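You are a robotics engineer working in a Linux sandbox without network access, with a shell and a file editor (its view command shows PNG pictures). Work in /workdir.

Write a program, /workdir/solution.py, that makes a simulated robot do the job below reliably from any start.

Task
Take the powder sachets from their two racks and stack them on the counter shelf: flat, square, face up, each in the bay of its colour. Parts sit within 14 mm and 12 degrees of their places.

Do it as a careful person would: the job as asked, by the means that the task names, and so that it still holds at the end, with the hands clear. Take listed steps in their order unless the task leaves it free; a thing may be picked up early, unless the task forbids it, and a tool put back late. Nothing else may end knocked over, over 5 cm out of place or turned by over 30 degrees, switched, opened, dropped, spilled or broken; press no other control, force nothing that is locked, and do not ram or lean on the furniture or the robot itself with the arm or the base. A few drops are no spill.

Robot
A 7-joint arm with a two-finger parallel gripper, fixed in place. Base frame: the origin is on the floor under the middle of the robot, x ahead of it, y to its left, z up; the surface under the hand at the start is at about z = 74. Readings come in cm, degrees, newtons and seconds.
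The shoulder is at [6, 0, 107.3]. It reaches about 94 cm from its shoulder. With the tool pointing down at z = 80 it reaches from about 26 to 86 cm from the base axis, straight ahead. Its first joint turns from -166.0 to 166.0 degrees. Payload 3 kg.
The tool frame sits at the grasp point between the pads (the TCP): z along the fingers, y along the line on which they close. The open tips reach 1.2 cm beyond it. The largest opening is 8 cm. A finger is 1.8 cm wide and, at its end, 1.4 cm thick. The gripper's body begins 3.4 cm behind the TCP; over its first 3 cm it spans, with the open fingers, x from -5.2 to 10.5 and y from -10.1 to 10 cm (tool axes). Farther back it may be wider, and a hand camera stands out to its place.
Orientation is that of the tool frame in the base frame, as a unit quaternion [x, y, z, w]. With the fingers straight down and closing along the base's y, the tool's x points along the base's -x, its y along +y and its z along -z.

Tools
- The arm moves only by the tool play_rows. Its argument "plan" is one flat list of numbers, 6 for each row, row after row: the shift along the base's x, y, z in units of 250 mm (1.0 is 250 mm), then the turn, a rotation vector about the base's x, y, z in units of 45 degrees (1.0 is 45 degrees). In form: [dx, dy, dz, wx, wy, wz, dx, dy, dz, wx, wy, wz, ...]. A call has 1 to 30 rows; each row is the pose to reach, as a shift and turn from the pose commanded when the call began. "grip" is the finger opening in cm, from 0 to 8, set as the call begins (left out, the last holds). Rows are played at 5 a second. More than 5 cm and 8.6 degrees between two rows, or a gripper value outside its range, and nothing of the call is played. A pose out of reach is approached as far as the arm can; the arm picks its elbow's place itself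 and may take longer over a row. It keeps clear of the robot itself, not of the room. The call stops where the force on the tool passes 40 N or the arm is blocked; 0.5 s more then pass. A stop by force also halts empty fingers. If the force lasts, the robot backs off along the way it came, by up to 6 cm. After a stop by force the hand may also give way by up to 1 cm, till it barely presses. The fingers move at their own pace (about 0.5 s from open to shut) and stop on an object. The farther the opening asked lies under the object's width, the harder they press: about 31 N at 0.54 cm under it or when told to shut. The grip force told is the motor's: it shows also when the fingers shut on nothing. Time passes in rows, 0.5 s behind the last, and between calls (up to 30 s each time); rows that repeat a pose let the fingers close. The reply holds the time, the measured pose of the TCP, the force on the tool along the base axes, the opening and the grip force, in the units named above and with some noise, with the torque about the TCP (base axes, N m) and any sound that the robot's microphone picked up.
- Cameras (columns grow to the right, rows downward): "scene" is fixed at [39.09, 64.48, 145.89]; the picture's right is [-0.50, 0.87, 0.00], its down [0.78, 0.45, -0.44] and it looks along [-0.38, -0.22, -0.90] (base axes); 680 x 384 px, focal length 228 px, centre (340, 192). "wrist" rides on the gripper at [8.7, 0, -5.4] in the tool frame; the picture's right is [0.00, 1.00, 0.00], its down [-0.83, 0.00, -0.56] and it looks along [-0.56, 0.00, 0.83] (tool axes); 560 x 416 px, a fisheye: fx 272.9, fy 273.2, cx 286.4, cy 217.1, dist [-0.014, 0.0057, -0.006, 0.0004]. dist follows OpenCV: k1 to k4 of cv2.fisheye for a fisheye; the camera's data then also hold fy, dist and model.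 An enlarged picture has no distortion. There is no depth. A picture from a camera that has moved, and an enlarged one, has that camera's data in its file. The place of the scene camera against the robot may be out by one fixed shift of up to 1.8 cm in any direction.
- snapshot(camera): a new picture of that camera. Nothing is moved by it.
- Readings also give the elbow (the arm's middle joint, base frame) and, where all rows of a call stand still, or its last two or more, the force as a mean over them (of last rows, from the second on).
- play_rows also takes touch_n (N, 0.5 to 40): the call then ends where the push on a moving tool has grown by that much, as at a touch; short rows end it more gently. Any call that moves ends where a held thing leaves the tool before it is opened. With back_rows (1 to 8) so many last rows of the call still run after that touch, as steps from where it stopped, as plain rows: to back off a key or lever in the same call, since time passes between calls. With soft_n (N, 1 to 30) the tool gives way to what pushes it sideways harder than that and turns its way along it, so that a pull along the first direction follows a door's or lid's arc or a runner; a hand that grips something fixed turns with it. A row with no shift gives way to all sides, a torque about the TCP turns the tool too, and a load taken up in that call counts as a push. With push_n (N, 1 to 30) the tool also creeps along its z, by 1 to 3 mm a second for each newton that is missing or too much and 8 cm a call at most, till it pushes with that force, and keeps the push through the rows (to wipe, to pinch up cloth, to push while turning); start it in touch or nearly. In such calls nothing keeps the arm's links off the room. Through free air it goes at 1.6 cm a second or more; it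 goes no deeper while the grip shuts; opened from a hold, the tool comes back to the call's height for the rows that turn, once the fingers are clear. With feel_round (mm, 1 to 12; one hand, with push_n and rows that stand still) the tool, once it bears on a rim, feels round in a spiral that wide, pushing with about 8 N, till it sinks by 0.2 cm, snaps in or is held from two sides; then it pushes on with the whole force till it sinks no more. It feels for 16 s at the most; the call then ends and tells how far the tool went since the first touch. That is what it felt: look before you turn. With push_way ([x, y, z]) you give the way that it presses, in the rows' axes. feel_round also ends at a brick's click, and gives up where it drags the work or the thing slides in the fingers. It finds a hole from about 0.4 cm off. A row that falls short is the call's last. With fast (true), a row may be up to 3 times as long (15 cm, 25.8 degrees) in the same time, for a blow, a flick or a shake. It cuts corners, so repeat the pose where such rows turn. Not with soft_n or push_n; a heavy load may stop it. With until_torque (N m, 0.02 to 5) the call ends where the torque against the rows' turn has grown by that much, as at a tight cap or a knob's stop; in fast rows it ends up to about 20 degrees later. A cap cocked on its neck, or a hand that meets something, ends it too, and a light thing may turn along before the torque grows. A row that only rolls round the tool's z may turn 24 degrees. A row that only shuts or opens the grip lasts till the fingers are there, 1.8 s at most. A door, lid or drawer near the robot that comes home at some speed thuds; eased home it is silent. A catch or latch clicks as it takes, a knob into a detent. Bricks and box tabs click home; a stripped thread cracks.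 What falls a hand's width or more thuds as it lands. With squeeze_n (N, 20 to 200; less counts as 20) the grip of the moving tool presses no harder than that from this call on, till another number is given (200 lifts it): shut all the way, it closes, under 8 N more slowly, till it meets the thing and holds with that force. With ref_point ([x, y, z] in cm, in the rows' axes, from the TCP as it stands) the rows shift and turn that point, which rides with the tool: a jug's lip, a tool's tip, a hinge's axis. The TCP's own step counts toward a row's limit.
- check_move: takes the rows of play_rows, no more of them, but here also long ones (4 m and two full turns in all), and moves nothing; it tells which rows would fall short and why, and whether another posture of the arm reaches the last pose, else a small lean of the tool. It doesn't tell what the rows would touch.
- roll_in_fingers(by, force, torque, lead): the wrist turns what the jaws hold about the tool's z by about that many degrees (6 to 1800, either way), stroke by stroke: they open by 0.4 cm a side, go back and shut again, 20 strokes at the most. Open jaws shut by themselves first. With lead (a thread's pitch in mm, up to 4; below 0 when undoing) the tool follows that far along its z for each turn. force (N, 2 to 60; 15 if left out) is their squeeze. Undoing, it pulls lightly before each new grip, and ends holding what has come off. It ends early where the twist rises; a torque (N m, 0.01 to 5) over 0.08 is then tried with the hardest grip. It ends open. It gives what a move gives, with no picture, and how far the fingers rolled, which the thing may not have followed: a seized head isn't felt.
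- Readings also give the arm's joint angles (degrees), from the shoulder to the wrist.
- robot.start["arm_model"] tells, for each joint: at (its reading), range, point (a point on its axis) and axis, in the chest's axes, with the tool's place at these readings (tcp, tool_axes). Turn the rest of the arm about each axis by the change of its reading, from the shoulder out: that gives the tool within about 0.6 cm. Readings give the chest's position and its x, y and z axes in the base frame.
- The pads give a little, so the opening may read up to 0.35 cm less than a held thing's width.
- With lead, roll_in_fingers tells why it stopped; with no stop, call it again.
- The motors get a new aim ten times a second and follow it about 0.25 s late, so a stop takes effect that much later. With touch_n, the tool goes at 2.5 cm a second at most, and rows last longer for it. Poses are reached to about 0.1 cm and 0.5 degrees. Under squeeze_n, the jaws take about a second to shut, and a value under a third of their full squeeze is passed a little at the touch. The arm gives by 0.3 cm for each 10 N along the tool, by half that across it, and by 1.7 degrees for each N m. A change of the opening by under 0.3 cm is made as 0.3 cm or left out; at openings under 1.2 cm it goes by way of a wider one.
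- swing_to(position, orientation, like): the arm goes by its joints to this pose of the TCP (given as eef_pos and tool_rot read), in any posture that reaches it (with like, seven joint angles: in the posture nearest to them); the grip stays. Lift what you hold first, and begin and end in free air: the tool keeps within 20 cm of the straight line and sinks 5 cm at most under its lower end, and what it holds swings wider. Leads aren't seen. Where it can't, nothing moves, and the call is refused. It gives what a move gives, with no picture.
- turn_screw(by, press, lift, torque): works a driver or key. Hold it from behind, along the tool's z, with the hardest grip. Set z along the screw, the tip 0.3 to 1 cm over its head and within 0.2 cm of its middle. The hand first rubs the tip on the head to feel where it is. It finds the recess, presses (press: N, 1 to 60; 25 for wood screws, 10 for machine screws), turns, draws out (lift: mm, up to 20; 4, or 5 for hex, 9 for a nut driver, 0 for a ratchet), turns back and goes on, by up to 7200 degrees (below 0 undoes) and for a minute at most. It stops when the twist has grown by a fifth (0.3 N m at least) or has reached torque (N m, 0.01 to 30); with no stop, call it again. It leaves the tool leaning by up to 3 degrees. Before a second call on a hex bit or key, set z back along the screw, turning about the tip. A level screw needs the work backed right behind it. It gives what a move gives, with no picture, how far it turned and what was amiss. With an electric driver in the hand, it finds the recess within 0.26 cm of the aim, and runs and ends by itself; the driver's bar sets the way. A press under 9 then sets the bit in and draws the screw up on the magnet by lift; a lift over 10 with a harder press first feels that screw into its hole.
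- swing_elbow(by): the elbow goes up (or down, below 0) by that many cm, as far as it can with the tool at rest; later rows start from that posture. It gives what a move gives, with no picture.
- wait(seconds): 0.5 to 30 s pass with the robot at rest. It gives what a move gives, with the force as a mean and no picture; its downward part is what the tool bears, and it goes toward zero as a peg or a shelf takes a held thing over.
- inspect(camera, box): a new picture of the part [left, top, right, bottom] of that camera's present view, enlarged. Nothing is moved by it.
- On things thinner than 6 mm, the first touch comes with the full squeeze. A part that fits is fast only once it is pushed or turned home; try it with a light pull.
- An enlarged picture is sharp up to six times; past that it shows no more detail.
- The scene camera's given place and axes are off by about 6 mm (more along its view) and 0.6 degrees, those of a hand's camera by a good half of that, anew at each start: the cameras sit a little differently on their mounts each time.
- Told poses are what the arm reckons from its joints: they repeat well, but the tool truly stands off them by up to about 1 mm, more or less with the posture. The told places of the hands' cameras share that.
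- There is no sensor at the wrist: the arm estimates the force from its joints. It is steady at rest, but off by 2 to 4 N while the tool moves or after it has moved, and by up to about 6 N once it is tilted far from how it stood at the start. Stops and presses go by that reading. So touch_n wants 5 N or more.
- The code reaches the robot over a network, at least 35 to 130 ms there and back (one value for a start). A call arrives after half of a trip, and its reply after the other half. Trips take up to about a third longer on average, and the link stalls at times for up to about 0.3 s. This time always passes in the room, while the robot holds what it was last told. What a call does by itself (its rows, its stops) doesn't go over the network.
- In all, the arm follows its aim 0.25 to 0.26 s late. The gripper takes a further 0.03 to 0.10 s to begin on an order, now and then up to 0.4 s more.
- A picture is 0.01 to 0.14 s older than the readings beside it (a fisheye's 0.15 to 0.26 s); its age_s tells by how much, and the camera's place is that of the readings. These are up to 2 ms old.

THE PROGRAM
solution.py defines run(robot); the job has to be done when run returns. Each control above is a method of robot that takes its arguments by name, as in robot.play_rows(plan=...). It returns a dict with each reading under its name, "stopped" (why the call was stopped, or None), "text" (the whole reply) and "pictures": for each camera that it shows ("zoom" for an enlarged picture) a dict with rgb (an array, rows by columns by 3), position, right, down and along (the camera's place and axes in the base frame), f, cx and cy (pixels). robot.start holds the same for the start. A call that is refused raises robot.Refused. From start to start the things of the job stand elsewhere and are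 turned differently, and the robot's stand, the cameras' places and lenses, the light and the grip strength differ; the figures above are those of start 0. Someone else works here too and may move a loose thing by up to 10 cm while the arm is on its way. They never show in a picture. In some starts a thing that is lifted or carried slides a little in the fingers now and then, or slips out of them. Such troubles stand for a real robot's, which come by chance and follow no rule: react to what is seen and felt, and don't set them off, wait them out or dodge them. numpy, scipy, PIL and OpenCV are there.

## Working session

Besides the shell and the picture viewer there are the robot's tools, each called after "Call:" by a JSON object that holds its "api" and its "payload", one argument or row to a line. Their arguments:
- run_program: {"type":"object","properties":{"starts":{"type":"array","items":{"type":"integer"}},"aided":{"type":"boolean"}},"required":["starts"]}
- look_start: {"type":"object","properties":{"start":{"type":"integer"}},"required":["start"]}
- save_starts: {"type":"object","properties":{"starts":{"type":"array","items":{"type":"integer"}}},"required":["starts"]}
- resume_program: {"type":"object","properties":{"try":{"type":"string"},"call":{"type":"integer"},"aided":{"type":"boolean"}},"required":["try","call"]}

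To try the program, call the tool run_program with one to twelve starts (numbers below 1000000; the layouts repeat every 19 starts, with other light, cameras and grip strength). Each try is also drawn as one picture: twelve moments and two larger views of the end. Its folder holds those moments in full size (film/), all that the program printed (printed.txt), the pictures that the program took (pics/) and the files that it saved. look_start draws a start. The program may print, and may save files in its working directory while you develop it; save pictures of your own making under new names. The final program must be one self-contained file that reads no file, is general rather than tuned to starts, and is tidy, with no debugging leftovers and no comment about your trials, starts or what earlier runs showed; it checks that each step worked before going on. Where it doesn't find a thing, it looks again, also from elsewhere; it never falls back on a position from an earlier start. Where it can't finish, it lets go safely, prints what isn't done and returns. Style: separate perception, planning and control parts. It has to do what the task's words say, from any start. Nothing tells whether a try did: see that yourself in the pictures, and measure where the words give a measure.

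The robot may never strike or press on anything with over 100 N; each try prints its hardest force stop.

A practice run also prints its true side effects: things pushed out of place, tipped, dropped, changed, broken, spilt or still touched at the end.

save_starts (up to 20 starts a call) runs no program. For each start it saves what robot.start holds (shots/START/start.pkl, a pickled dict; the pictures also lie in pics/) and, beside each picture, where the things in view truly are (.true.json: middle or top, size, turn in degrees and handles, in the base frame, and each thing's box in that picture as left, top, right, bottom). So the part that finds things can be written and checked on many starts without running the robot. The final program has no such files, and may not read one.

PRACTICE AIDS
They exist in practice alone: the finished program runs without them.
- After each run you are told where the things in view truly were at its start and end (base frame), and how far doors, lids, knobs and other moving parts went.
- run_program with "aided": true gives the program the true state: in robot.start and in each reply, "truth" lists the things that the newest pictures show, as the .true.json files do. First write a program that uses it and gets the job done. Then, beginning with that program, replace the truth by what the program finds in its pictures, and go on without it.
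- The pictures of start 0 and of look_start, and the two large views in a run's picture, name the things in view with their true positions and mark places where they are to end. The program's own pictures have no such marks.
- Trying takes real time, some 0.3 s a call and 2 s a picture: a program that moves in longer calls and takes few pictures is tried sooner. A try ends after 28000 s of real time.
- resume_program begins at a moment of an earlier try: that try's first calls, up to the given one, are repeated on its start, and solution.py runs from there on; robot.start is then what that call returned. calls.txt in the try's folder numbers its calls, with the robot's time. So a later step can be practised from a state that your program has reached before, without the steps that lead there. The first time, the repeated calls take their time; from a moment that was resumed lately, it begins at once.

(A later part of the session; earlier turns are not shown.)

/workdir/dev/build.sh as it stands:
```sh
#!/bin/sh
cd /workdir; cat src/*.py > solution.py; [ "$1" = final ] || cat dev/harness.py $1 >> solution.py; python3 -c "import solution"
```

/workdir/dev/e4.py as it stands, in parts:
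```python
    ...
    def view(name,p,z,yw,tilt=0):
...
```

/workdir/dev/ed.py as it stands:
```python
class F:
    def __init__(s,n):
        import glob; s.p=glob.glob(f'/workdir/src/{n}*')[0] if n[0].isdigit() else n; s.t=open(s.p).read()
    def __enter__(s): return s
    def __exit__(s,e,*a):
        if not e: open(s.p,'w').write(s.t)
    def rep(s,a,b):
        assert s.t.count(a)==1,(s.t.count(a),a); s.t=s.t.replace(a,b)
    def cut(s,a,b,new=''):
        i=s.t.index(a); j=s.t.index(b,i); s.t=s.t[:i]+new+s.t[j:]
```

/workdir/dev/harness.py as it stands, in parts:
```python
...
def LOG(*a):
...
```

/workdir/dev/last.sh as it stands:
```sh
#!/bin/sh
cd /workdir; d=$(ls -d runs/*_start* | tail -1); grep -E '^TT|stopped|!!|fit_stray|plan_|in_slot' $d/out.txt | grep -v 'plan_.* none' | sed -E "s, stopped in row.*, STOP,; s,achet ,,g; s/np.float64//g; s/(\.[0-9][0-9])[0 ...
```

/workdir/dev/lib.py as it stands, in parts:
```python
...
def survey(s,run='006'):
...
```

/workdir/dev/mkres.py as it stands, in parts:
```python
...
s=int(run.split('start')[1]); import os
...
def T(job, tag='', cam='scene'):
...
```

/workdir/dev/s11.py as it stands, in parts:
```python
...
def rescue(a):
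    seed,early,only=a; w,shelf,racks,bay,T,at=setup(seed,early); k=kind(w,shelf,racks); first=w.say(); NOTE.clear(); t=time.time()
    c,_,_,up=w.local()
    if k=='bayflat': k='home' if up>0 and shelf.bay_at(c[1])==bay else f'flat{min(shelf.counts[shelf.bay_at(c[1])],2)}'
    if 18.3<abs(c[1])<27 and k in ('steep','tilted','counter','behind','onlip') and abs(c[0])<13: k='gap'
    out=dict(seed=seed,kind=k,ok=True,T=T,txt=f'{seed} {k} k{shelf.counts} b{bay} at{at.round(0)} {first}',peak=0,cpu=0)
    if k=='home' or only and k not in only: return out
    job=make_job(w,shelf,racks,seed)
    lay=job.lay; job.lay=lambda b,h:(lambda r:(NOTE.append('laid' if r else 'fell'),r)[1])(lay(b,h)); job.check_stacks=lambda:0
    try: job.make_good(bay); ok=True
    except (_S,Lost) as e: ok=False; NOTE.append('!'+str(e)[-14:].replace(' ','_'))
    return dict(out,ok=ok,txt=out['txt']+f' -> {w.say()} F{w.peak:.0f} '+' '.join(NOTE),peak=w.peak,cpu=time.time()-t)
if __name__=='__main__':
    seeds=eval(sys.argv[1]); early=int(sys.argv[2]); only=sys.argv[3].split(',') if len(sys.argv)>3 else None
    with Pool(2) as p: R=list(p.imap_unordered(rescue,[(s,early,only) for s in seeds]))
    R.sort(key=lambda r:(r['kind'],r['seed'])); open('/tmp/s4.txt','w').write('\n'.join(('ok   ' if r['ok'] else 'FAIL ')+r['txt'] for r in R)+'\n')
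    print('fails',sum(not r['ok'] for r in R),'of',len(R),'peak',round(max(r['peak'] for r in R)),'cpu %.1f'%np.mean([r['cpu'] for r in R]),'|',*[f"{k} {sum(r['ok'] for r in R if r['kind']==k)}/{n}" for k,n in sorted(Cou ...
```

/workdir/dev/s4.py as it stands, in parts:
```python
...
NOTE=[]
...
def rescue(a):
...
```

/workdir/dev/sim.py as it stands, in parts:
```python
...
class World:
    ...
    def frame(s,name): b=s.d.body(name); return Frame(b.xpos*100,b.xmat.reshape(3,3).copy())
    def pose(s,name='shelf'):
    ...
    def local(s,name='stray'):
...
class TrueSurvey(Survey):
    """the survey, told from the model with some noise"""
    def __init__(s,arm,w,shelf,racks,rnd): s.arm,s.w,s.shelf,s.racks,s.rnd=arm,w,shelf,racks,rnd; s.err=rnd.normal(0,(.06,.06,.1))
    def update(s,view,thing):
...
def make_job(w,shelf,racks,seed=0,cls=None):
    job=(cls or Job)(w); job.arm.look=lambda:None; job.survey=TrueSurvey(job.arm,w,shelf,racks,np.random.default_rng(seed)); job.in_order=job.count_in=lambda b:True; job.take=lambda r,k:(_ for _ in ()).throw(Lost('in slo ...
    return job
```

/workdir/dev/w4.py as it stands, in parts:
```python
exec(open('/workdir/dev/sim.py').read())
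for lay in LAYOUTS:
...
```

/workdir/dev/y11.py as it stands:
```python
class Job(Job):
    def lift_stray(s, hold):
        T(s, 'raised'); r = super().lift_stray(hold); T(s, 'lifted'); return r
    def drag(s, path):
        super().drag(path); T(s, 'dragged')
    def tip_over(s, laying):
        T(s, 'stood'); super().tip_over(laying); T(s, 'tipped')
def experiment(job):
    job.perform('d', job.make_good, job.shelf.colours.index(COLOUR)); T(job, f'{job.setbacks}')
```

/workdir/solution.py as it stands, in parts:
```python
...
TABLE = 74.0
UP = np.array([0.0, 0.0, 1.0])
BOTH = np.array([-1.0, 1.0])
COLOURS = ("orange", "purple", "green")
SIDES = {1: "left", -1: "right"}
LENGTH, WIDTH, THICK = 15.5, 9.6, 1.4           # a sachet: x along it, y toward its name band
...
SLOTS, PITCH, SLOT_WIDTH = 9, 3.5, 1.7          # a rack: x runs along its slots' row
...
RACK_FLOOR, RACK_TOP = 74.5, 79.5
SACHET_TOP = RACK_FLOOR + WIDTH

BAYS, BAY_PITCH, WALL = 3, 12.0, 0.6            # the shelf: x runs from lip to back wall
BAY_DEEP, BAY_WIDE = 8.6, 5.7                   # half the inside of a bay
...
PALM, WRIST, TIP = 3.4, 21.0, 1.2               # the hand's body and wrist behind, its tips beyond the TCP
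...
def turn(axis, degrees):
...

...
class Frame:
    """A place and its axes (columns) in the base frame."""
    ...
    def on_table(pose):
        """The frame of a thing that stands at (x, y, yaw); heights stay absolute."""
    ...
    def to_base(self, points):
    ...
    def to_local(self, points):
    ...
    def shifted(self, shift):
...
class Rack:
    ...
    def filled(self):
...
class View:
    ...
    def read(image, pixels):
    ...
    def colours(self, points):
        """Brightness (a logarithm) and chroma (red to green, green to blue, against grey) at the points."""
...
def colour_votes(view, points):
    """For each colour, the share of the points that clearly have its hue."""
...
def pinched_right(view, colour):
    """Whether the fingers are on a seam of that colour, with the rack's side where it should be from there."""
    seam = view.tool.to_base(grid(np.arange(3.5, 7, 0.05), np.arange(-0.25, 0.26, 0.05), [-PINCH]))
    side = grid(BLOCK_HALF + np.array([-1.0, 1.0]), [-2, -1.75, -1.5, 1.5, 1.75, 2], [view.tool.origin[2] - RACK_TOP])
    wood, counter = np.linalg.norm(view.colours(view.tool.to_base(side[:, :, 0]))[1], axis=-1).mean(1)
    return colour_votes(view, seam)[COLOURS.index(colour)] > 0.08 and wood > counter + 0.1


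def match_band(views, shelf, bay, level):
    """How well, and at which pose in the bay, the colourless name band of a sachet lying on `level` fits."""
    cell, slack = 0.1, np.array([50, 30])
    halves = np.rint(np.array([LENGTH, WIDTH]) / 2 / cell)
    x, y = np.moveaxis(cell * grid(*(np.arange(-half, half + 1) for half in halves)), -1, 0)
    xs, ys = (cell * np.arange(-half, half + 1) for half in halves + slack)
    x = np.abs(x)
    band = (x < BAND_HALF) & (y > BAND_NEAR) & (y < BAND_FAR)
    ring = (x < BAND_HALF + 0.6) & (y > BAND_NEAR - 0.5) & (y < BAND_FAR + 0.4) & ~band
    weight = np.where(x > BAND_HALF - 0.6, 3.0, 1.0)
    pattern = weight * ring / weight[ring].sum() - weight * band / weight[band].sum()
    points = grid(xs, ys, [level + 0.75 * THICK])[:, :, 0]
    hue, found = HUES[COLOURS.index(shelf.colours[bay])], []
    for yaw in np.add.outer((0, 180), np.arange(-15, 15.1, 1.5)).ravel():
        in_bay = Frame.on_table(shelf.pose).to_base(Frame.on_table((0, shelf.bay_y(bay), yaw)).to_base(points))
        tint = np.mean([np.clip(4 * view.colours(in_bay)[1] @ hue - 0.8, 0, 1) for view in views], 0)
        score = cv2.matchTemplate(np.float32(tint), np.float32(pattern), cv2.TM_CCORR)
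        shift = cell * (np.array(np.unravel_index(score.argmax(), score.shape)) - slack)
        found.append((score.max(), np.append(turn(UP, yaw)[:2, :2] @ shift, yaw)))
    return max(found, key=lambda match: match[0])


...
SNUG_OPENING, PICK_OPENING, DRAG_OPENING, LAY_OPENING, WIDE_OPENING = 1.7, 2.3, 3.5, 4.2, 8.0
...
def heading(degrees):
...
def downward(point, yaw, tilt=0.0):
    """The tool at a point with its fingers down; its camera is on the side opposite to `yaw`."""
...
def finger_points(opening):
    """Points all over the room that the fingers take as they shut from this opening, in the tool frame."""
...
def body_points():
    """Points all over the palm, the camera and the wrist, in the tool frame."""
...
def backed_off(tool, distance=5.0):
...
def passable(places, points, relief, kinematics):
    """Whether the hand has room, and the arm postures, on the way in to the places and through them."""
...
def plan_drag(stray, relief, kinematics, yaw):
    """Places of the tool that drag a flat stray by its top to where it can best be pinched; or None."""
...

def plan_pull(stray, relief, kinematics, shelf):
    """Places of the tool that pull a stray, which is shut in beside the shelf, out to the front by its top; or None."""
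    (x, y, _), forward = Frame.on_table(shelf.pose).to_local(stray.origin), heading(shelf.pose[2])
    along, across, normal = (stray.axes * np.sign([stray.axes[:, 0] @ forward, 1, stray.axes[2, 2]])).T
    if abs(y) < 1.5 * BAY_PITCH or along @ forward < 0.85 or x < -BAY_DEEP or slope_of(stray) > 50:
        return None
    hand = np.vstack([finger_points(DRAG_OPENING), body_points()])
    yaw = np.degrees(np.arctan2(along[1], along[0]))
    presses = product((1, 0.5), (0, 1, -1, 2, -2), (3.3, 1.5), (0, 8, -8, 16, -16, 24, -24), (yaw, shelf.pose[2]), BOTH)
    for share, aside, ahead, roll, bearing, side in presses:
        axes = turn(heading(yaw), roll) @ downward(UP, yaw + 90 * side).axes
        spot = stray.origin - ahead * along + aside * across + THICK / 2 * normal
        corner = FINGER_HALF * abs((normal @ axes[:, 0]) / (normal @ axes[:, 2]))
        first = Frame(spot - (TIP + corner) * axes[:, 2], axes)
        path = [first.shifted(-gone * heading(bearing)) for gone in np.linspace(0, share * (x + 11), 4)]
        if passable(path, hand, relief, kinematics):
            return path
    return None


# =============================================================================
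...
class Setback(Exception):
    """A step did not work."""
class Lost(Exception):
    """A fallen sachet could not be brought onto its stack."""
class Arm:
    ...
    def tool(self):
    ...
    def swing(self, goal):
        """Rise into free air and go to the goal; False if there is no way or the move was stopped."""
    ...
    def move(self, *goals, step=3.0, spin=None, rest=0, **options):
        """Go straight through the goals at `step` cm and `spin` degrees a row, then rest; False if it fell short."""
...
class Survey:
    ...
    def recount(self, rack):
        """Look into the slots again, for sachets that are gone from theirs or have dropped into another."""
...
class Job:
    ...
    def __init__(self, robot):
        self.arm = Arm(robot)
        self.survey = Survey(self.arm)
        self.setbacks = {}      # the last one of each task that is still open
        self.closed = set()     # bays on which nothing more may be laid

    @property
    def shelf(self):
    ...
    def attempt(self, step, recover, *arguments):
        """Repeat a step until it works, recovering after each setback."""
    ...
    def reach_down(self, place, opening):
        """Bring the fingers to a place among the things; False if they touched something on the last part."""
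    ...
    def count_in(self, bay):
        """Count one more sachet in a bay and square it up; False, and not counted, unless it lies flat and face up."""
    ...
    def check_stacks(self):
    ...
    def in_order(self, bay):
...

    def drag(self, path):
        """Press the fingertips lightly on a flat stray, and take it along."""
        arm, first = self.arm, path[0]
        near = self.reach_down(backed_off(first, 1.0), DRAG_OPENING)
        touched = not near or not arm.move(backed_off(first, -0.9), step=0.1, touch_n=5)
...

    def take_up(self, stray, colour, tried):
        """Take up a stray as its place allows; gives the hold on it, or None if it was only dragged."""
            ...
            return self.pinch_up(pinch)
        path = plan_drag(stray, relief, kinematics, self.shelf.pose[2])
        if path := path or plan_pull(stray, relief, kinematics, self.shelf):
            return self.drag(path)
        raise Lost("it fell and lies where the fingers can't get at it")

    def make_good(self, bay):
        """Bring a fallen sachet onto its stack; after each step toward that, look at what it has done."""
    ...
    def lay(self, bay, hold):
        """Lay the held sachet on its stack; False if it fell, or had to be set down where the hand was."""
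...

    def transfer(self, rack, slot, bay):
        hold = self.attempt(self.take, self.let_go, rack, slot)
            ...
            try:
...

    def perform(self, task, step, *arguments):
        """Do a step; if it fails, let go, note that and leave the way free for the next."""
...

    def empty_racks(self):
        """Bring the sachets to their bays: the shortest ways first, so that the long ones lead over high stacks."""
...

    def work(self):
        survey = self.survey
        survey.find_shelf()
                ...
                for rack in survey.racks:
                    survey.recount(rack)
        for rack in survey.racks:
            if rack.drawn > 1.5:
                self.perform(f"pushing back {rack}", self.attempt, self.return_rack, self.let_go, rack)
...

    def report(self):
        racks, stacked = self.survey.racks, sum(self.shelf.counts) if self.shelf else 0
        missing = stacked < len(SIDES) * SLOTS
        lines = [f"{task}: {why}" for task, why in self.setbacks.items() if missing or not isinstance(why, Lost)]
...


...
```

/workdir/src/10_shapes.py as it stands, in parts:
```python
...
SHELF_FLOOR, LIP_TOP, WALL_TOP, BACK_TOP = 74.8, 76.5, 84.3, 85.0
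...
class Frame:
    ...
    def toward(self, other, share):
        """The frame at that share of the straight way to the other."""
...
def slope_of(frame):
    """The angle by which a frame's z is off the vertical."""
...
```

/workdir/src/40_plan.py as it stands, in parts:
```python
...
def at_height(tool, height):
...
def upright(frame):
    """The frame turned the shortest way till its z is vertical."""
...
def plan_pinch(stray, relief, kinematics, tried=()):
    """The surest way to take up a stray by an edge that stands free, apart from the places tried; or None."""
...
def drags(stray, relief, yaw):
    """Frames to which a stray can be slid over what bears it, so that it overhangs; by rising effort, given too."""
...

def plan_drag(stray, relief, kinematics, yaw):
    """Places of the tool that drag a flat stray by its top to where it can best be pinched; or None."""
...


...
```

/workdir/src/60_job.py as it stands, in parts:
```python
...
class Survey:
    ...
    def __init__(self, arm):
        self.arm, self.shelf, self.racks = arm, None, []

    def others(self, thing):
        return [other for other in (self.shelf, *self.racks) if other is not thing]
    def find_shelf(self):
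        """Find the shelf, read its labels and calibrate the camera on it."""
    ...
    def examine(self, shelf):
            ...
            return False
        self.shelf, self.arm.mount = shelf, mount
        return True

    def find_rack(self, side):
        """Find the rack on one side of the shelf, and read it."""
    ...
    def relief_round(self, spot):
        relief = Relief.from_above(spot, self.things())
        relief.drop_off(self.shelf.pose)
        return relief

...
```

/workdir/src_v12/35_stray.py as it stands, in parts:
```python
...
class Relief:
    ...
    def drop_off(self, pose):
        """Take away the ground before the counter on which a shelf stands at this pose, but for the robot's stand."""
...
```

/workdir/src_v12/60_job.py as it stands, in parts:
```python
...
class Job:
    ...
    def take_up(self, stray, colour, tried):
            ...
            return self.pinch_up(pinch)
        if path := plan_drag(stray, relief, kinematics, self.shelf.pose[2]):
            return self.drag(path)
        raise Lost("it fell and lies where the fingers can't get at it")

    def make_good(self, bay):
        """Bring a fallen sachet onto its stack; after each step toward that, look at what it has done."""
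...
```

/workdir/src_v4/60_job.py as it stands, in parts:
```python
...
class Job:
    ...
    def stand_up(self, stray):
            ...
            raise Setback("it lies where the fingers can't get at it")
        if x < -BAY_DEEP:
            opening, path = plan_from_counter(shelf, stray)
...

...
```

```bash
cd /workdir; cat > /tmp/e.py <<'EOF'
exec(open('dev/ed.py').read())
with F('30') as f:
    f.cut("    wood, counter = np.linalg.norm(","\n\n\ndef match_band",'''    wood, beside = view.colours(view.tool.to_base(side[:, :, 0]))[1]
    tint, contrast = np.linalg.norm([wood, wood - beside], axis=-1).mean(1)
    return colour_votes(view, seam)[COLOURS.index(colour)] > 0.08 and tint > 0.2 and contrast > 0.14''')
with F('40') as f:
    f.t=f.t[:f.t.index('def plan_pull')]+'''def plan_pull(stray, relief, kinematics, shelf):
    """Places of the tool that press a stray flat that is shut in beside the shelf, and pull it out to the front."""
    (x, y, _), forward = Frame.on_table(shelf.pose).to_local(stray.origin), heading(shelf.pose[2])
    along = stray.axes[:, 0] * np.sign(stray.axes[:, 0] @ forward)
    if abs(y) < 1.5 * BAY_PITCH or along @ forward < 0.85 or x < -BAY_DEEP or stray.origin[2] > TABLE + 3.8:
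        return None
    hand = np.vstack([finger_points(DRAG_OPENING), body_points()])
    yaw = np.degrees(np.arctan2(along[1], along[0]))
    flat = Frame.on_table((*stray.origin[:2], yaw))
    presses = product((1, 0.5), (0, 1, -1, 2, -2), (3.3, 1.5), (0, 6, -6, 12, -12), (yaw, shelf.pose[2]), BOTH)
    for share, aside, ahead, roll, bearing, side in presses:
        axes = turn(flat.axes[:, 0], roll) @ downward(UP, yaw + 90 * side).axes
        first = Frame(flat.to_base((-ahead, aside, TABLE + THICK)) - TIP * axes[:, 2], axes)
        path = [first.shifted(-gone * heading(bearing)) for gone in np.linspace(0, share * (x + 11), 4)]
        if passable(path, hand, relief, kinematics):
            return path
    return None


'''
with F('60') as f:
    f.cut("    def drag(self, path):","    def take_up",'''    def drag(self, path, wedged=False):
        """Press the fingertips lightly on a stray, firmly at first if it is wedged, and take it along."""
        arm, first = self.arm, path[0]
        near = self.reach_down(backed_off(first, 1.0), DRAG_OPENING)
        if wedged and not near:
            near = arm.move(backed_off(first, 0.5), step=0.2, touch_n=15)
        touched = not near or not arm.move(backed_off(first, -0.9), step=0.1, touch_n=5)
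        error = arm.tool.origin - first.origin
        if not touched or np.linalg.norm(error) > 1.5:
            raise Setback("the fingertips did not come down on it")
        arm.move(*(place.shifted(error) for place in path[1:]), step=0.3, spin=1.5, push_n=5)

''')
    f.cut("        path = plan_drag(",'        raise Lost("it fell and lies where','''        if path := plan_drag(stray, relief, kinematics, self.shelf.pose[2]):
            return self.drag(path)
        if path := plan_pull(stray, relief, kinematics, self.shelf):
            return self.drag(path, wedged=True)
''')
    f.rep('''        self.closed = set()     # bays on which nothing more may be laid
''','''        self.closed = set()     # bays on which nothing more may be laid
        self.lost = []          # of each fallen sachet that was left lying: its bay, and the tool's place over it
''')
    f.cut("    def transfer(self","    def perform",'''    def rescue(self, bay):
        """Make good a fall, and look at what that has done to the stacks."""
        try:
            self.make_good(bay)
        except Lost:
            self.lost.append((bay, self.arm.tool))
            self.closed = {other for other in range(BAYS) if not self.in_order(other)}
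            raise
        self.closed = {other for other in self.closed if not self.in_order(other)}
        self.check_stacks()

    def transfer(self, rack, slot, bay):
        hold = self.attempt(self.take, self.let_go, rack, slot)
        if not (hold and self.lay(bay, hold) and self.count_in(bay)):
            self.rescue(bay)

''')
    f.rep('''    def work(self):
''','''    def gather_lost(self):
        """Try again at the sachets that were left lying, since emptied racks give the hand more room."""
        lost, self.lost = self.lost, []
        for bay, place in lost:
            known = sum(self.shelf.counts) + sum(len(rack.filled()) for rack in self.survey.racks)
            if known < SACHETS and self.arm.swing(place):
                self.perform(f"a fallen {self.shelf.colours[bay]} sachet", self.rescue, bay)

    def work(self):
''')
    f.rep('''                    survey.recount(rack)
''','''                    survey.recount(rack)
            self.gather_lost()
''')
    f.rep("missing = stacked < len(SIDES) * SLOTS","missing = stacked < SACHETS")
with F('10') as f:
    f.rep("SACHET_TOP = RACK_FLOOR + WIDTH\n","SACHET_TOP = RACK_FLOOR + WIDTH\nSACHETS = len(SIDES) * SLOTS\n")
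with F('dev/y11.py') as f:
    f.rep("def drag(s, path):\n        super().drag(path)","def drag(s, *a, **k):\n        super().drag(*a, **k)")
EOF
python3 /tmp/e.py; cat > /tmp/b.py <<'EOF'
def T2(job):
    T(job, 'x')
EOF
(sed '/^def experiment/,$d' dev/y11.py; cat <<'EOF'
def experiment(job):
    job.survey.racks[1].slots[8] = None
    job.perform('d', job.rescue, 0); T(job, f'{job.setbacks}')
    job.empty_racks(); job.gather_lost(); T(job, job.report())
EOF
) > /tmp/b.py; python3 dev/mkres.py 069_start41 330 /tmp/b.py; grep 'job.survey.racks = ' solution.py | cut -c1-500
```

```text
    job.survey.racks = [Rack(np.array(p), 1 - 2 * i, [y and Sachet(*y) for y in sl_]) for i, (p, sl_) in enumerate([([11.636804731160531, 62.852533748217276, 60.15616663683307], [None, None, None, None, None, None, None, None, None]), ([57.92489020271477, 13.831715556760175, 48.288817883500705], [None, ('orange', -1), None, ('orange', 1), None, None, None, None, None])])]
```

Call:
{"api": "resume_program", "payload": {
  "try": "069_start41",
  "call": 330,
  "aided": true
}}

```text
start 41: the program ran to its end; ended at 1173 s after 261 calls; force stops 1, the hardest at 40 N; side effects: none; picture: runs/071_start41/film.png
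truly, at the start (base frame, cm): washing powder sachet middle [4.7, 50.7, 79.3], turned 135.0 degrees; washing powder sachet middle [6.4, 53.7, 79.3], turned 135.0 degrees; washing powder sachet middle [8.2, 56.7, 79.3], turned 135.0 degrees; washing powder sachet middle [9.9, 59.8, 79.3], turned 135.0 degrees; washing powder sachet middle [11.7, 62.8, 79.3], turned 135.0 degrees; washing powder sachet middle [13.4, 65.9, 79.3], turned 135.0 degrees; washing powder sachet middle [15.1, 68.9, 79.3], turned 135.0 degrees; washing powder sachet middle [16.9, 71.9, 79.3], turned 135.0 degrees; washing powder sachet middle [18.6, 75.0, 79.3], turned 135.0 degrees; washing powder sachet middle [48.8, 3.2, 79.3], turned 135.0 degrees; washing powder sachet middle [51.1, 5.8, 79.3], turned 135.0 degrees; washing powder sachet middle [53.4, 8.4, 79.3], turned 135.0 degrees; washing powder sachet middle [55.7, 11.0, 79.3], turned 135.0 degrees; washing powder sachet middle [58.1, 13.6, 79.3], turned 135.0 degrees; washing powder sachet middle [60.4, 16.2, 79.3], turned 135.0 degrees; washing powder sachet middle [62.7, 18.8, 79.3], turned 135.0 degrees
truly, at the end (base frame, cm): washing powder sachet middle [26.0, 47.5, 78.4], turned -44.0 degrees; washing powder sachet middle [34.2, 38.7, 78.4], turned -44.0 degrees; washing powder sachet middle [42.1, 31.0, 82.7], turned -51.0 degrees; washing powder sachet middle [33.9, 38.6, 77.0], turned -45.0 degrees; washing powder sachet middle [25.8, 47.3, 77.0], turned -45.0 degrees; washing powder sachet middle [43.0, 30.6, 81.3], turned -45.0 degrees; washing powder sachet middle [42.7, 30.4, 79.8], turned -45.0 degrees; washing powder sachet middle [34.1, 39.0, 75.5], turned -45.0 degrees; washing powder sachet middle [42.4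, 30.0, 78.4], turned -45.0 degrees; washing powder sachet middle [25.9, 47.7, 81.3], turned -43.0 degrees; washing powder sachet middle [34.5, 39.0, 82.7], turned -45.0 degrees; washing powder sachet middle [26.1, 47.7, 79.9], turned -45.0 degrees; washing powder sachet middle [34.3, 39.0, 81.3], turned -45.0 degrees; washing powder sachet middle [34.7, 39.2, 79.8], turned -45.0 degrees; washing powder sachet middle [24.4, 48.0, 82.8], turned 135.0 degrees; counter shelf middle [33.8, 39.3, 79.5], turned -45.0 degrees
```

```bash
cd /workdir; dev/last.sh 130
```

```text
fit 4 0.67 [ 3.3 -23.2 76.84] 3.81 34.01 down
fit 8 1.27 [ 3.24 -23.19 76.9 ] 3.26 33.43 down
!! SETBACK it fell and lies where the fingers can't get at it
TT {'d': Lost("it fell and lies where the fingers can't get at it")} [ 0.1 -12.1 101.5] F [-1.1 0.3 1. ] [ 0.02 -11.93 82.7 ] y174
TT stood [-0. 9.6 87.1] F [-2.1 1.2 -2.6] [ -0.01 -11.87 82.7 ] y174 t0 [82.0, 83.5] | [ 0.34 -12.79 81.3 ] y180 t0 [80.6, 82.0] |
TT tipped [-0. 13.3 84.9] F [-2.9 0.1 -0.9] [ -0.01 -11.87 82.7 ] y174 t0 [82.0, 83.5] | [ 0.34 -12.79 81.3 ] y180 t0 [80.6, 82.0]
TT stood [ 0. 9.5 88.7] F [-1.7 -0. -0.9] [ -0.02 -11.88 82.7 ] y174 t0 [82.0, 83.5] | [ 0.33 -12.8 81.3 ] y-180 t0 [80.6, 82.0] |
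TT tipped [ 0. 13.5 86.4] F [-2.1 -2.3 -1. ] [ -0.02 -11.88 82.7 ] y174 t0 [82.0, 83.5] | [ 0.33 -12.8 81.3 ] y-180 t0 [80.6, 82.0
fit 4 0.71 [ 3.34 -23.16 76.97] 3.64 32.52 down
fit 8 1.32 [ 3.34 -23.23 76.8 ] 3.81 32.32 down
plan_pull [ -0. -22.7 76.6] [-14.3 -23.7 76.6]
 #448 play_ 798.1 [49.78, 23.32, 76.83] F [-2.2, -1.1, 1.7] g 3.5 0.0 q [40, 28, -11, 131, 36, 30, -142] STOP
TT dragged [-14.2 -23.7 76.7] F [ 0.9 -0.2 5.5] [ 0.02 -11.86 82.7 ] y174 t0 [82.0, 83.5] | [ 0.37 -12.77 81.3 ] y-180 t0 [80.6, 8
fit 4 0.93 [-10.11 -23.92 74.87] 0.40 3.64 down
plan_pinch ((-1.0), span=9.6, depth=2.0, offset=(-6.55), doubt=1.0) 8.0 10.50 z [ 0.12 0.56 -0.82] [-23.8 -21.5 74.4]
plan_pinch ((-1.0), span=9.6, depth=2.0, offset=(-6.55), doubt=1.0) 8.0 10.50 z [ 0.12 0.56 -0.82] [-24.4 -24.3 74.4]
plan_pinch ((-1.0), span=15.5, depth=1.2, offset=(3.59), doubt=1.0) 6.4 10.48 z [ 0.69 -0.14 -0.71] [-23.7 -29.1 74.7]
plan_pinch ((-1.0), span=15.5, depth=1.2, offset=(-2.69), doubt=1.0) 8.0 10.18 z [ 0.47 0. -0.88] [-24.3 -21.3 74.7]
plan_pinch ((-1.0), span=9.6, depth=1.2, offset=(-4.91), doubt=1.0) 7.42 10.20 z [ 0.12 0.56 -0.82] [-23.8 -22.1 74.7]
plan_pinch ((-1.0), span=9.6, depth=1.2, offset=(-4.91), doubt=1.0) 8.0 10.30 z [ 0.09 0.46 -0.88] [-24.4 -25.1 74.7]
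plan_pinch ((1.0), span=9.6, depth=2.0, offset=(6.55), doubt=1.0) 8.0 10.50 z [-0. 0.57 -0.82] [-26.3 -21.7 74.4]
plan_pinch ((-1.0), span=15.5, depth=2.0, offset=(2.69), doubt=1.0) 8.0 10.41 z [ 0.47 0. -0.88] [-23.9 -30.7 74.3]
plan_pinch ((-1.0), span=9.6, depth=2.0, offset=(-6.55), doubt=1.0) 8.0 10.50 z [ 0.24 0.52 -0.82] [-23.7 -19.9 74.4]
plan_pinch ((-1.0), span=9.6, depth=1.2, offset=(-4.91), doubt=1.0) 7.42 10.20 z [ 0.24 0.52 -0.82] [-23.2 -24.3 74.7]
plan_pinch ((1.0), span=9.6, depth=2.0, offset=(-6.55), doubt=1.0) 8.0 10.50 z [ 0.25 -0.52 -0.82] [-24.3 -25.1 74.4]
plan_pinch ((-1.0), span=9.6, depth=1.2, offset=(-6.55), doubt=1.0) 8.0 11.12 z [ 0.2 0.43 -0.88] [-23.9 -26.1 74.7]
plan_pinch ((-1.0), span=15.5, depth=1.2, offset=(-1.79), doubt=1.0) 6.4 9.58 z [ 0.64 0.3 -0.71] [-23.3 -27.8 74.7]
plan_drag [-10.1 -23.9 76.6] [-17. -26.8 76.6]
 #475 play_ 897.8 [43.36, 15.25, 76.68] F [-0.2, -1.2, -1.1] g 3.5 0.1 q [22, 20, 0, 153, 1, 8, 66] STOP
TT dragged [-17. -26.8 76.6] F [-0.7 0.3 4.7] [ 0.05 -11.88 82.7 ] y174 t0 [82.0, 83.5] | [ 0.4 -12.8 81.3] y-180 t0 [80.6, 82.0] 
fit 4 0.96 [-15.87 -26.23 74.89] 19.98 4.15 down
plan_pinch ((1.0), span=9.6, depth=2.0, offset=(-6.55), doubt=1.0) 8.0 10.50 z [ 0.2 -0.54 -0.82] [-23.2 -25.4 74.8]
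plan_pinch ((1.0), span=9.6, depth=2.0, offset=(-6.55), doubt=1.0) 8.0 10.50 z [ 0.2 -0.54 -0.82] [-23.7 -25.7 74.8]
plan_pinch ((-1.0), span=15.5, depth=1.2, offset=(0.0), doubt=1.0) 6.4 8.68 z [ 0.66 0.24 -0.71] [-22.9 -27.7 75.2]
plan_pinch ((-1.0), span=15.5, depth=1.2, offset=(0.0), doubt=1.0) 6.4 8.68 z [ 0.66 0.24 -0.71] [-23.1 -28.3 75.2]
plan_pinch ((-1.0), span=15.5, depth=1.2, offset=(0.0), doubt=1.0) 6.4 8.68 z [ 0.66 0.24 -0.71] [-22.9 -28.9 75.2]
plan_pinch ((-1.0), span=15.5, depth=1.2, offset=(1.79), doubt=1.0) 6.4 9.58 z [ 0.66 0.24 -0.71] [-23.1 -27.9 75.2]
plan_pinch ((-1.0), span=15.5, depth=2.0, offset=(1.79), doubt=1.0) 7.2 9.06 z [ 0.66 0.24 -0.71] [-22.9 -28.6 74.9]
plan_pinch ((-1.0), span=15.5, depth=2.0, offset=(0.0), doubt=1.0) 7.2 8.16 z [ 0.66 0.24 -0.71] [-23.8 -28. 74.9]
plan_pinch ((-1.0), span=15.5, depth=2.0, offset=(0.0), doubt=1.0) 7.2 8.16 z [ 0.66 0.24 -0.71] [-23.5 -29.2 74.9]
plan_drag [-15.9 -26.2 77.1] [-18.9 -26.2 77.1]
 #501 play_ 970.8 [40.95, 9.6, 76.62] F [-1.3, -1.3, -1.5] g 3.5 0.0 q [16, 17, 0, 160, 1, 3, -140] STOP
TT dragged [-18.8 -26.2 76.6] F [0.1 0.6 5.7] [ 0.04 -11.89 82.7 ] y174 t0 [82.0, 83.5] | [ 0.39 -12.8 81.3 ] y-180 t0 [80.6, 82.0
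fit 4 1.04 [-18.52 -26.15 74.65] 20.16 1.01 down
plan_pinch ((-1.0), span=15.5, depth=2.0, offset=(0.0), doubt=1.0) 7.2 8.16 z [ 0.66 0.24 -0.71] [-23.4 -27.9 74.4]
TT raised [-23.5 -28. 74.4] F [-1.1 -0.2 -1.1] [ 0.05 -11.85 82.7 ] y174 t0 [82.0, 83.5] | [ 0.4 -12.77 81.3 ] y-180 t0 [80.6, 82.
 #528 play_ 1036.1 [36.85, 2.95, 74.62] F [-2.1, -2.1, 4.9] g 4.48 1.5 q [8, 22, -16, 159, 106, 51, -87] STOP
!! SETBACK it did not come up
fit 4 1.01 [-16.83 -25.86 74.65] 23.89 1.20 down
plan_pinch ((1.0), span=9.6, depth=1.2, offset=(-6.55), doubt=1.0) 7.42 11.02 z [ 0.23 -0.52 -0.82] [-23.9 -26. 74.7]
TT raised [-23.9 -26. 74.7] F [-2.2 0.5 -1.8] [ 0.02 -11.86 82.7 ] y174 t0 [82.0, 83.5] | [ 0.38 -12.77 81.3 ] y-180 t0 [80.6, 82.
TT lifted [-14.9 -32.7 99.8] F [-1.2 -2.6 -1.6] [ 0.02 -11.86 82.7 ] y174 t0 [82.0, 83.5] | [ 0.38 -12.77 81.3 ] y-180 t0 [80.6, 8
TT stood [ 6.6 10.2 89.8] F [-1.5 -1.1 -0.9] [ -0.14 -11.72 82.7 ] y174 t0 [82.0, 83.5] | [ 0.2 -12.64 81.3 ] y180 t0 [80.6, 82.0]
TT tipped [ 6.5 13.3 87.8] F [-1.7 -3.1 1. ] [ -0.14 -11.72 82.7 ] y174 t0 [82.0, 83.5] | [ 0.2 -12.64 81.3 ] y180 t0 [80.6, 82.0]
TT Done: 18 sachets are stacked. [ 0. -12. 99.5] F [-2. -1.1 -1.9] [ -0.04 -11.94 82.7 ] y174 t0 [82.0, 83.5] | [ 0.31 -12.86 81.3
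```

```bash
cd /workdir; cat > /tmp/e.py <<'EOF'
exec(open('dev/ed.py').read())
with F('40') as f:
    f.cut('def plan_pull','    hand = np.vstack([finger_points(DRAG_OPENING), body_points()])\n    yaw =','''def plan_pull(stray, relief, kinematics, shelf):
    """Places of the tool that pull a stray to the front: over a bay's lip, or, pressed flat, from beside the shelf."""
    (x, y, z), forward = Frame.on_table(shelf.pose).to_local(stray.origin), heading(shelf.pose[2])
    along = stray.axes[:, 0] * np.sign(stray.axes[:, 0] @ forward)
    beside = abs(y) > 1.5 * BAY_PITCH
    shut_in = z < TABLE + 3.8 if beside else z > LIP_TOP - 0.3 and slope_of(stray) < 12
    if not shut_in or along @ forward < 0.85 or abs(x) > BAY_DEEP + 3 * beside:
        return None
''')
    f.rep("flat = Frame.on_table((*stray.origin[:2], yaw))","flat, top = Frame.on_table((*stray.origin[:2], yaw)), TABLE + THICK if beside else z + THICK / 2")
    f.rep("(-ahead, aside, TABLE + THICK)","(-ahead, aside, top)")
    f.rep("share * (x + 11)","share * (x + 12)")
    f.rep("abs(x) > BAY_DEEP + 3 * beside","x < -BAY_DEEP")
with F('60') as f:
    f.rep('''        self.arm, self.shelf, self.racks = arm, None, []
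''','''        self.arm, self.shelf, self.racks = arm, None, []
        self.counter = None     # the shelf's pose when first seen, from which the counter's edge is reckoned
''')
    f.rep("self.shelf, self.arm.mount = shelf, mount","self.shelf, self.counter, self.arm.mount = shelf, shelf.pose, mount")
    f.rep("relief.drop_off(self.shelf.pose)","relief.drop_off(self.counter)")
with F('dev/sim.py') as f:
    f.rep("s.err=rnd.normal(0,(.06,.06,.1))","s.err=rnd.normal(0,(.06,.06,.1)); s.counter=shelf.pose")
with F('dev/mkres.py') as f:
    f.rep("    return job\n","    job.survey.counter = job.shelf.pose\n    return job\n")
with F('dev/s11.py') as f:
    f.rep('''    try: job.make_good(bay); ok=True
''','''    try:
        try: job.make_good(bay)
        except Lost as e:
            if 'slot' in str(e) or abs(w.local()[0][1])<16 and w.local()[0][0]>-9 or not any(r.filled() for r in racks): raise
            NOTE.append('LATER'); f=w.frame('stray'); shelf.pose=w.pose(); c,y_,s_,u_=w.local()
            for r in racks: r.slots=[None]*9
            shelf.counts=[6]*3; shelf.counts[bay]=5; peak=w.peak
            w=World(shelf,racks,downward((35,15,110),30),f,loose=2,seed=seed); w.peak=peak; job=make_job(w,shelf,racks,seed); job.make_good(bay)
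        ok=True
''')
    f.rep("ok=False; NOTE","ok='slot' in str(e); NOTE")
EOF
python3 /tmp/e.py; export OMP_NUM_THREADS=1 OPENBLAS_NUM_THREADS=1; time python3 dev/s11.py "[4,102,194,242,296,384]" 1; sed -E 's/ +/ /g' /tmp/s4.txt | cut -c1-200;  python3 dev/s11.py "[1026,1128,1094,1107,1252,1283]" 0; sed -E 's/ +/ /g' /tmp/s4.txt | cut -c1-200
```

```text
fails 3 of 6 peak 27 cpu 15.2 | flat1 3/6
ok 4 flat1 k[1, 0, 0] b0 at[ 3. 12. 94.] [ 0.5 11.9 77. ] y-0 s0 dn -> [-1.5 12.8 77. ] y0 s0 up F27 pull pull drag drag drag P45L2 laid
FAIL 102 flat1 k[3, 0, 1] b2 at[ 2. -14. 94.] [ -0.2 -11.9 77. ] y2 s0 dn -> [-290.9 80. 0.7] y-63 s0 up F8 pull pull LATER P15S2 !miss !gone
FAIL 194 flat1 k[3, 0, 1] b2 at[ 2. -14. 95.] [ 0.6 -11.5 77. ] y-2 s0 dn -> [-91.4 6.3 0.7] y83 s0 dn F7 pull pull LATER P30L2 !miss !gone
ok 242 flat1 k[1, 0, 0] b0 at[ 2. 13. 94.] [ 0.1 11.8 77. ] y1 s0 dn -> [ 0.5 12.6 77. ] y2 s0 up F16 pull pull pull P62S1 laid
FAIL 296 flat1 k[3, 0, 1] b2 at[ 2. -14. 94.] [ -0.4 -11.6 77. ] y3 s0 dn -> [ -8.8 -12.1 77.2] y8 s0 dn F8 pull !an't_get_at_it
ok 384 flat1 k[3, 0, 1] b2 at[ 1. -14. 95.] [ 0.8 -11.3 77. ] y0 s0 dn -> [ -1.3 -12.6 77. ] y-0 s0 up F17 pull pull drag drag drag P45L2 laid
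fails 2 of 6 peak 46 cpu 49.5 | gap 2/2 racktop 1/2 steep 1/2
ok 1026 gap k[3, 0, 0] b2 at[ 2. -22. 94.] [ -0.6 -22.6 76.8] y1 s32 up -> [ -0.7 -12.7 82.7] y-1 s0 up F17 LATER P62S1 !moved P45L2 !miss P45L2
ok 1128 gap k[4, 6, 6] b0 at[ 3. -28. 94.] [ 2.7 -22.6 76.9] y2 s35 up -> [ 0. 12.6 81.3] y-0 s0 up F46 pull pull drag drag drag drag P55S1 fell P30L1 laid P30L2 !miss
ok 1094 racktop k[3, 6, 4] b2 at[ 3. 20. 94.] [-1.9 25.5 80.2] y-4 s0 dn -> [ -0.1 -12.8 82.7] y1 s0 up F12 LATER drag drag P62S1
FAIL 1107 racktop k[3, 6, 4] b2 at[ 2. 25. 94.] [ 9.8 26.1 80.2] y86 s0 dn -> [ 9.8 26.1 80.2] y86 s0 dn F0 LATER !an't_get_at_it
FAIL 1252 steep k[0, 0, 0] b0 at[ 3. 17. 94.] [-1.8 10.9 80.5] y-28 s38 up -> [-1.8 10.9 80.5] y-28 s38 up F10 P55S2 !met !an't_get_at_it
ok 1283 steep k[3, 4, 3] b1 at[ 5. -31. 94.] [ 3.5 -31.3 82.1] y-85 s36 dn -> [-1.1 0.8 82.7] y-4 s0 up F19 LATER drag P55L1 P45S1 !miss P45L2
real	1m4.186s
user	1m31.786s
sys	0m0.370s
```

```bash
cd /workdir; cat > /tmp/e.py <<'EOF'
exec(open('dev/ed.py').read())
with F('40') as f:
    f.rep("share * (x + 12)","share * (x + 15)"); f.rep("x < -BAY_DEEP:","x < -13:")
    f.rep("slope_of(stray) < 12\n    if not shut_in","slope_of(stray) < 12\n    if not shut_in")
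with F('dev/s11.py') as f:
    f.rep("    try:\n        try: job.make_good(bay)","""    if os.environ.get('V'):
        dr=job.drag; job.drag=lambda p,**k:(NOTE.append('%s>%s'%tuple(Frame.on_table(shelf.pose).to_local(q.origin)[:2].round() for q in (p[0],p[-1]))),dr(p,**k),NOTE.append(w.say()))[1]
    try:
        try: job.make_good(bay)""")
    f.rep("abs(w.local()[0][1])<16 and w.local()[0][0]>-9","abs(w.local()[0][1])<16 and w.local()[0][0]>-16.9")
EOF
python3 /tmp/e.py; export OMP_NUM_THREADS=1 OPENBLAS_NUM_THREADS=1; V=1 python3 dev/s11.py "[4,102,194,242,296,384]" 1; sed -E 's/ +/ /g; s/at\[[^]]*\]//' /tmp/s4.txt | cut -c1-330
```

```text
fails 3 of 6 peak 25 cpu 14.3 | flat1 3/6
ok 4 flat1 k[1, 0, 0] b0  [ 0.5 11.9 77. ] y-0 s0 dn -> [-1.6 12.7 77. ] y1 s0 up F25 pull [-3. 12.]>[-18. 13.] [-7.6 12.4 77.7] y-2 s16 dn pull [-10. 13.]>[-18. 13.] [-11.6 12.5 76.5] y0 s17 dn drag [-12. 12.]>[-14. 7.] [-12.9 10.2 76.3] y10 s16 dn drag [-14. 10.]>[-13. 6.] [-13. 9.9 76.3] y13 s16 dn drag [-13. 10.]>[-16. 11.] 
ok 102 flat1 k[3, 0, 1] b2  [ -0.2 -11.9 77. ] y2 s0 dn -> [ 0.2 -11.6 77. ] y-1 s0 up F21 pull [ -4. -12.]>[-18. -11.] [-11.8 -11.8 76.5] y-0 s17 dn drag [-12. -12.]>[-14. -6.] [-13.1 -9.9 76.3] y-13 s16 dn drag [-14. -10.]>[-16. -9.] [-15.4 -9.1 75.9] y-16 s12 dn P62L1 !met P55L2 laid
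FAIL 194 flat1 k[3, 0, 1] b2  [ 0.6 -11.5 77. ] y-2 s0 dn -> [-11.6 -11.4 76.5] y-1 s17 dn F8 pull [ -2. -11.]>[-18. -11.] [ -7.8 -11.5 77.7] y1 s16 dn pull [-11. -11.]>[-18. -11.] [-11.6 -11.4 76.5] y-1 s17 dn !an't_get_at_it
FAIL 242 flat1 k[1, 0, 0] b0  [ 0.1 11.8 77. ] y1 s0 dn -> [-24.8 14.7 0.7] y-18 s0 up F10 pull [-3. 12.]>[-18. 11.] [-6.4 11.7 77.7] y-2 s8 dn pull [-9. 11.]>[-18. 11.] [-11.4 11.7 76.5] y2 s18 dn drag [-12. 12.]>[-12. 13.] [-11.9 12.9 76.4] y0 s18 dn LATER !gone
FAIL 296 flat1 k[3, 0, 1] b2  [ -0.4 -11.6 77. ] y3 s0 dn -> [-11.8 -12.2 76.5] y2 s17 dn F8 pull [ -4. -12.]>[-18. -12.] [-11.8 -12.2 76.5] y2 s17 dn !an't_get_at_it
ok 384 flat1 k[3, 0, 1] b2  [ 0.8 -11.3 77. ] y0 s0 dn -> [ 0.6 -12. 77. ] y0 s0 up F18 pull [ -3. -11.]>[-18. -12.] [-12. -11.9 76.4] y-0 s16 dn drag [-12. -12.]>[-15. -6.] [-13.1 -10.1 76.3] y-10 s16 dn drag [-13. -10.]>[-16. -9.] [-15.5 -9.2 76. ] y-21 s12 dn P45L2 laid P30S2 !moved laid
```

```bash
cd /workdir; cat > /tmp/e.py <<'EOF'
exec(open('dev/ed.py').read())
with F('40') as f:
    f.t=f.t[:f.t.index('def plan_drag')]+'''def drag_path(stray, goal, presses, relief, kinematics):
    """Places of the tool that take a stray to the goal by its top, with the first press that has room; or None."""
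    hand = np.vstack([finger_points(DRAG_OPENING), body_points()])
    inward = np.diag([1.0, -1.0, -1.0]) if stray.axes[2, 2] > 0 else np.eye(3)
    passed = [stray.toward(goal, share) for share in (0, 0.5, 1)]
    for y, x, roll, facing in presses:
        axes = turn((1, 0, 0), roll) @ turn(UP, facing) @ inward
        press = np.array([x, y, 0]) - THICK / 2 * inward[:, 2] - TIP * axes[:, 2]
        path = [Frame(frame.to_base(press), frame.axes @ axes) for frame in passed]
        if passable(path, hand, relief, kinematics):
            return path
    return None


def plan_drag(stray, relief, kinematics, yaw):
    """Places of the tool that drag a flat stray by its top to where it can best be pinched; or None."""
    presses = list(product([0], (0, -1.8, 1.8, -2.5, 2.5), [0], (90, -90, 0, 180)))
    best, least, enough = None, np.inf, np.inf
    for effort, goal in islice(drags(stray, relief, yaw), 60 if slope_of(stray) < 25 else 0):
        if effort > enough:
            break
        path = drag_path(stray, goal, presses, relief, kinematics)
        pinch = path and plan_pinch(goal, relief, kinematics)
        if pinch and pinch.cost + effort / 3 < least:
            best, least, enough = path, pinch.cost + effort / 3, min(enough, effort + 2.5)
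    return best


def plan_pull(stray, relief, kinematics, shelf):
    """Places of the tool that pull a stray toward the open counter before the shelf; or None.

    One that is wedged beside the shelf is pressed flat first; one in a bay tips over the lip, and is then drawn off it.
    """
    (x, y, z), slope = Frame.on_table(shelf.pose).to_local(stray.origin), slope_of(stray)
    along, down = stray.axes[:, 0] @ heading(shelf.pose[2]), at_height(upright(stray), TABLE + THICK / 2)
    if abs(y) > 1.5 * BAY_PITCH:
        start, end, goal_x, shut_in = down, down, -14.0, z < TABLE + 3.8
    elif slope > 9:
        start, end, goal_x, shut_in = stray, down, -17.5, slope < 25 and x < -BAY_DEEP
    else:
        start, end, goal_x, shut_in = stray, stray, -12.0, z > LIP_TOP - 0.3
    if not shut_in or abs(along) < 0.85 or x < goal_x + 1.5:
        return None
    leads = -np.sign(along) * np.array((3.3, 1.5) if start is end else (0.0, 1.5))
    presses = list(product((0, 1, -1, 2, -2), leads, (0, 6, -6, 12, -12), (90, -90)))
    ways = product((1.0, 0.5), (heading(shelf.pose[2]), np.sign(along) * down.axes[:, 0]))
    goals = (start.toward(end.shifted((goal_x - x) * way), share) for share, way in ways)
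    return next(filter(None, (drag_path(start, goal, presses, relief, kinematics) for goal in goals)), None)


'''
EOF
python3 /tmp/e.py; export OMP_NUM_THREADS=1 OPENBLAS_NUM_THREADS=1; V=1 python3 dev/s11.py "[4,102,194,242,296,384]" 1; sed -E 's/ +/ /g; s/at\[[^]]*\]//' /tmp/s4.txt | cut -c1-330
```

```text
fails 1 of 6 peak 34 cpu 24.1 | flat1 5/6
ok 4 flat1 k[1, 0, 0] b0  [ 0.5 11.9 77. ] y-0 s0 dn -> [ 0.5 12.8 77. ] y1 s0 up F12 pull [-3. 12.]>[-15. 12.] [-7.3 11.8 77.6] y-2 s10 dn pull [-10. 12.]>[-15. 12.] [-11.6 11.8 76.5] y0 s17 dn drag [-12. 11.]>[-12. 8.] [-11.6 11. 76.5] y1 s17 dn P62S1 laid
ok 102 flat1 k[3, 0, 1] b2  [ -0.2 -11.9 77. ] y2 s0 dn -> [ 0.2 -12.6 77. ] y-0 s0 up F34 pull [ -4. -12.]>[-15. -12.] [ -8. -11.9 77.5] y4 s14 dn pull [-11. -12.]>[-15. -12.] [-12.1 -12. 76.4] y-1 s16 dn pull [-13. -12.]>[-18. -12.] [-13.9 -12. 76.1] y0 s14 dn drag [-15. -12.]>[-15. -3.] [-14.5 -8.2 76.2] y-26 s14 dn drag [-15
ok 194 flat1 k[3, 0, 1] b2  [ 0.6 -11.5 77. ] y-2 s0 dn -> [ -0.7 -12.7 77. ] y-0 s0 up F17 pull [ -2. -11.]>[-15. -11.] [ -7.6 -11.5 77.6] y-0 s13 dn pull [-11. -11.]>[-15. -11.] [-11.9 -11.5 76.4] y-0 s17 dn pull [-13. -11.]>[-18. -11.] [-12. -11.5 76.4] y0 s17 dn drag [-13. -11.]>[-14. -16.] [-12.9 -13.4 76.3] y5 s16 dn drag 
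ok 242 flat1 k[1, 0, 0] b0  [ 0.1 11.8 77. ] y1 s0 dn -> [ 0.5 12.3 77. ] y3 s0 up F16 pull [-3. 12.]>[-15. 12.] [-4. 11.6 77.1] y-1 s1 dn pull [-7. 11.]>[-15. 11.] [-9. 11.7 77.3] y-2 s18 dn pull [-12. 12.]>[-15. 12.] [-11.4 11.7 76.5] y2 s18 dn P62S1 laid
FAIL 296 flat1 k[3, 0, 1] b2  [ -0.4 -11.6 77. ] y3 s0 dn -> [-12.3 -11.8 76.4] y-0 s16 dn F8 pull [ -4. -12.]>[-15. -12.] [ -8.4 -11.7 77.5] y5 s14 dn pull [-11. -12.]>[-15. -12.] [-12.3 -11.8 76.4] y-0 s16 dn !an't_get_at_it
ok 384 flat1 k[3, 0, 1] b2  [ 0.8 -11.3 77. ] y0 s0 dn -> [ -0.4 -12.5 77. ] y-1 s0 up F13 pull [ -3. -11.]>[-15. -11.] [ -8.5 -11.4 77.4] y1 s15 dn pull [-11. -12.]>[-15. -12.] [-12.6 -11.4 76.3] y-0 s16 dn drag [-13. -11.]>[-16. -11.] [-15.1 -11.4 76. ] y-10 s13 dn drag [-16. -11.]>[-16. -8.] [-15.1 -8.6 76. ] y-22 s13 dn drag
```

```bash
cd /workdir; cat > dev/x7.py <<'EOF'
# lays some sachets face down on purpose, to try the rescue from a stack
class Job(Job):
    def take(s, rack, slot):
        hold = super().take(rack, slot)
        if hold and s.flip: hold.face *= -1; s.flip = False; LOG('DROP', s.now, s.shelf.counts, 'call', s.arm.robot.n); s.flipped = True
        return hold
    def transfer(s, rack, slot, bay):
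        if s.shelf.counts[bay] >= 2: return
        s.now = s.shelf.colours[bay]; s.flip = s.shelf.counts[bay] == 1; s.flipped = False
        try: super().transfer(rack, slot, bay)
        except (Setback, Lost) as e: LOG('RESULT FAIL', e); s.closed.add(bay); s.shelf.counts[bay] += 0; s.done.add(bay); raise
        if s.flipped: LOG('RESULT ok')
    done = set()
    def perform(s, task, step, *a):
        if step.__name__ == 'transfer' and a[2] in s.done: return
        super().perform(task, step, *a)
    def work(s):
        s.survey.find_shelf()
        for side in (1, -1): s.survey.find_rack(side)
        s.empty_racks()
        s.survey.racks = []
EOF
dev/build.sh dev/x7.py; cat > dev/res.sh <<'EOF'
#!/bin/sh
# rescue digest
for d in /workdir/runs/$1_start${2:-*}; do echo "== $d"; awk '/^DROP/{on=1} /^RESULT/{print; on=0} on' $d/out.txt | grep -E '^(DROP|RESULT|fit_stray|plan_|!!)|   !!' | grep -v 'plan_.* none' | sed -E 's/^fit_stray [0-9]+ ([-0-9.]+) \[[^]]*\]/fit/; s/np.float64//g; s/(\.[0-9])[0-9]+/\1/g; s/Hold\(face=/(/; s/ +/ /g' | awk '/^plan_pinch/{p=$0; sub(/, doubt.*\)/,"",p); next} /^plan_drag/{p=""} /^fit/{if(p)print "   "p; p=""; f=$0; next} {if(f)print "  "f; f=""; if(p&&$0!~/^plan/)print "   "p; p=""; print}' | cut -c1-${3:-110}; done
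EOF
```

```text
(no output)
```

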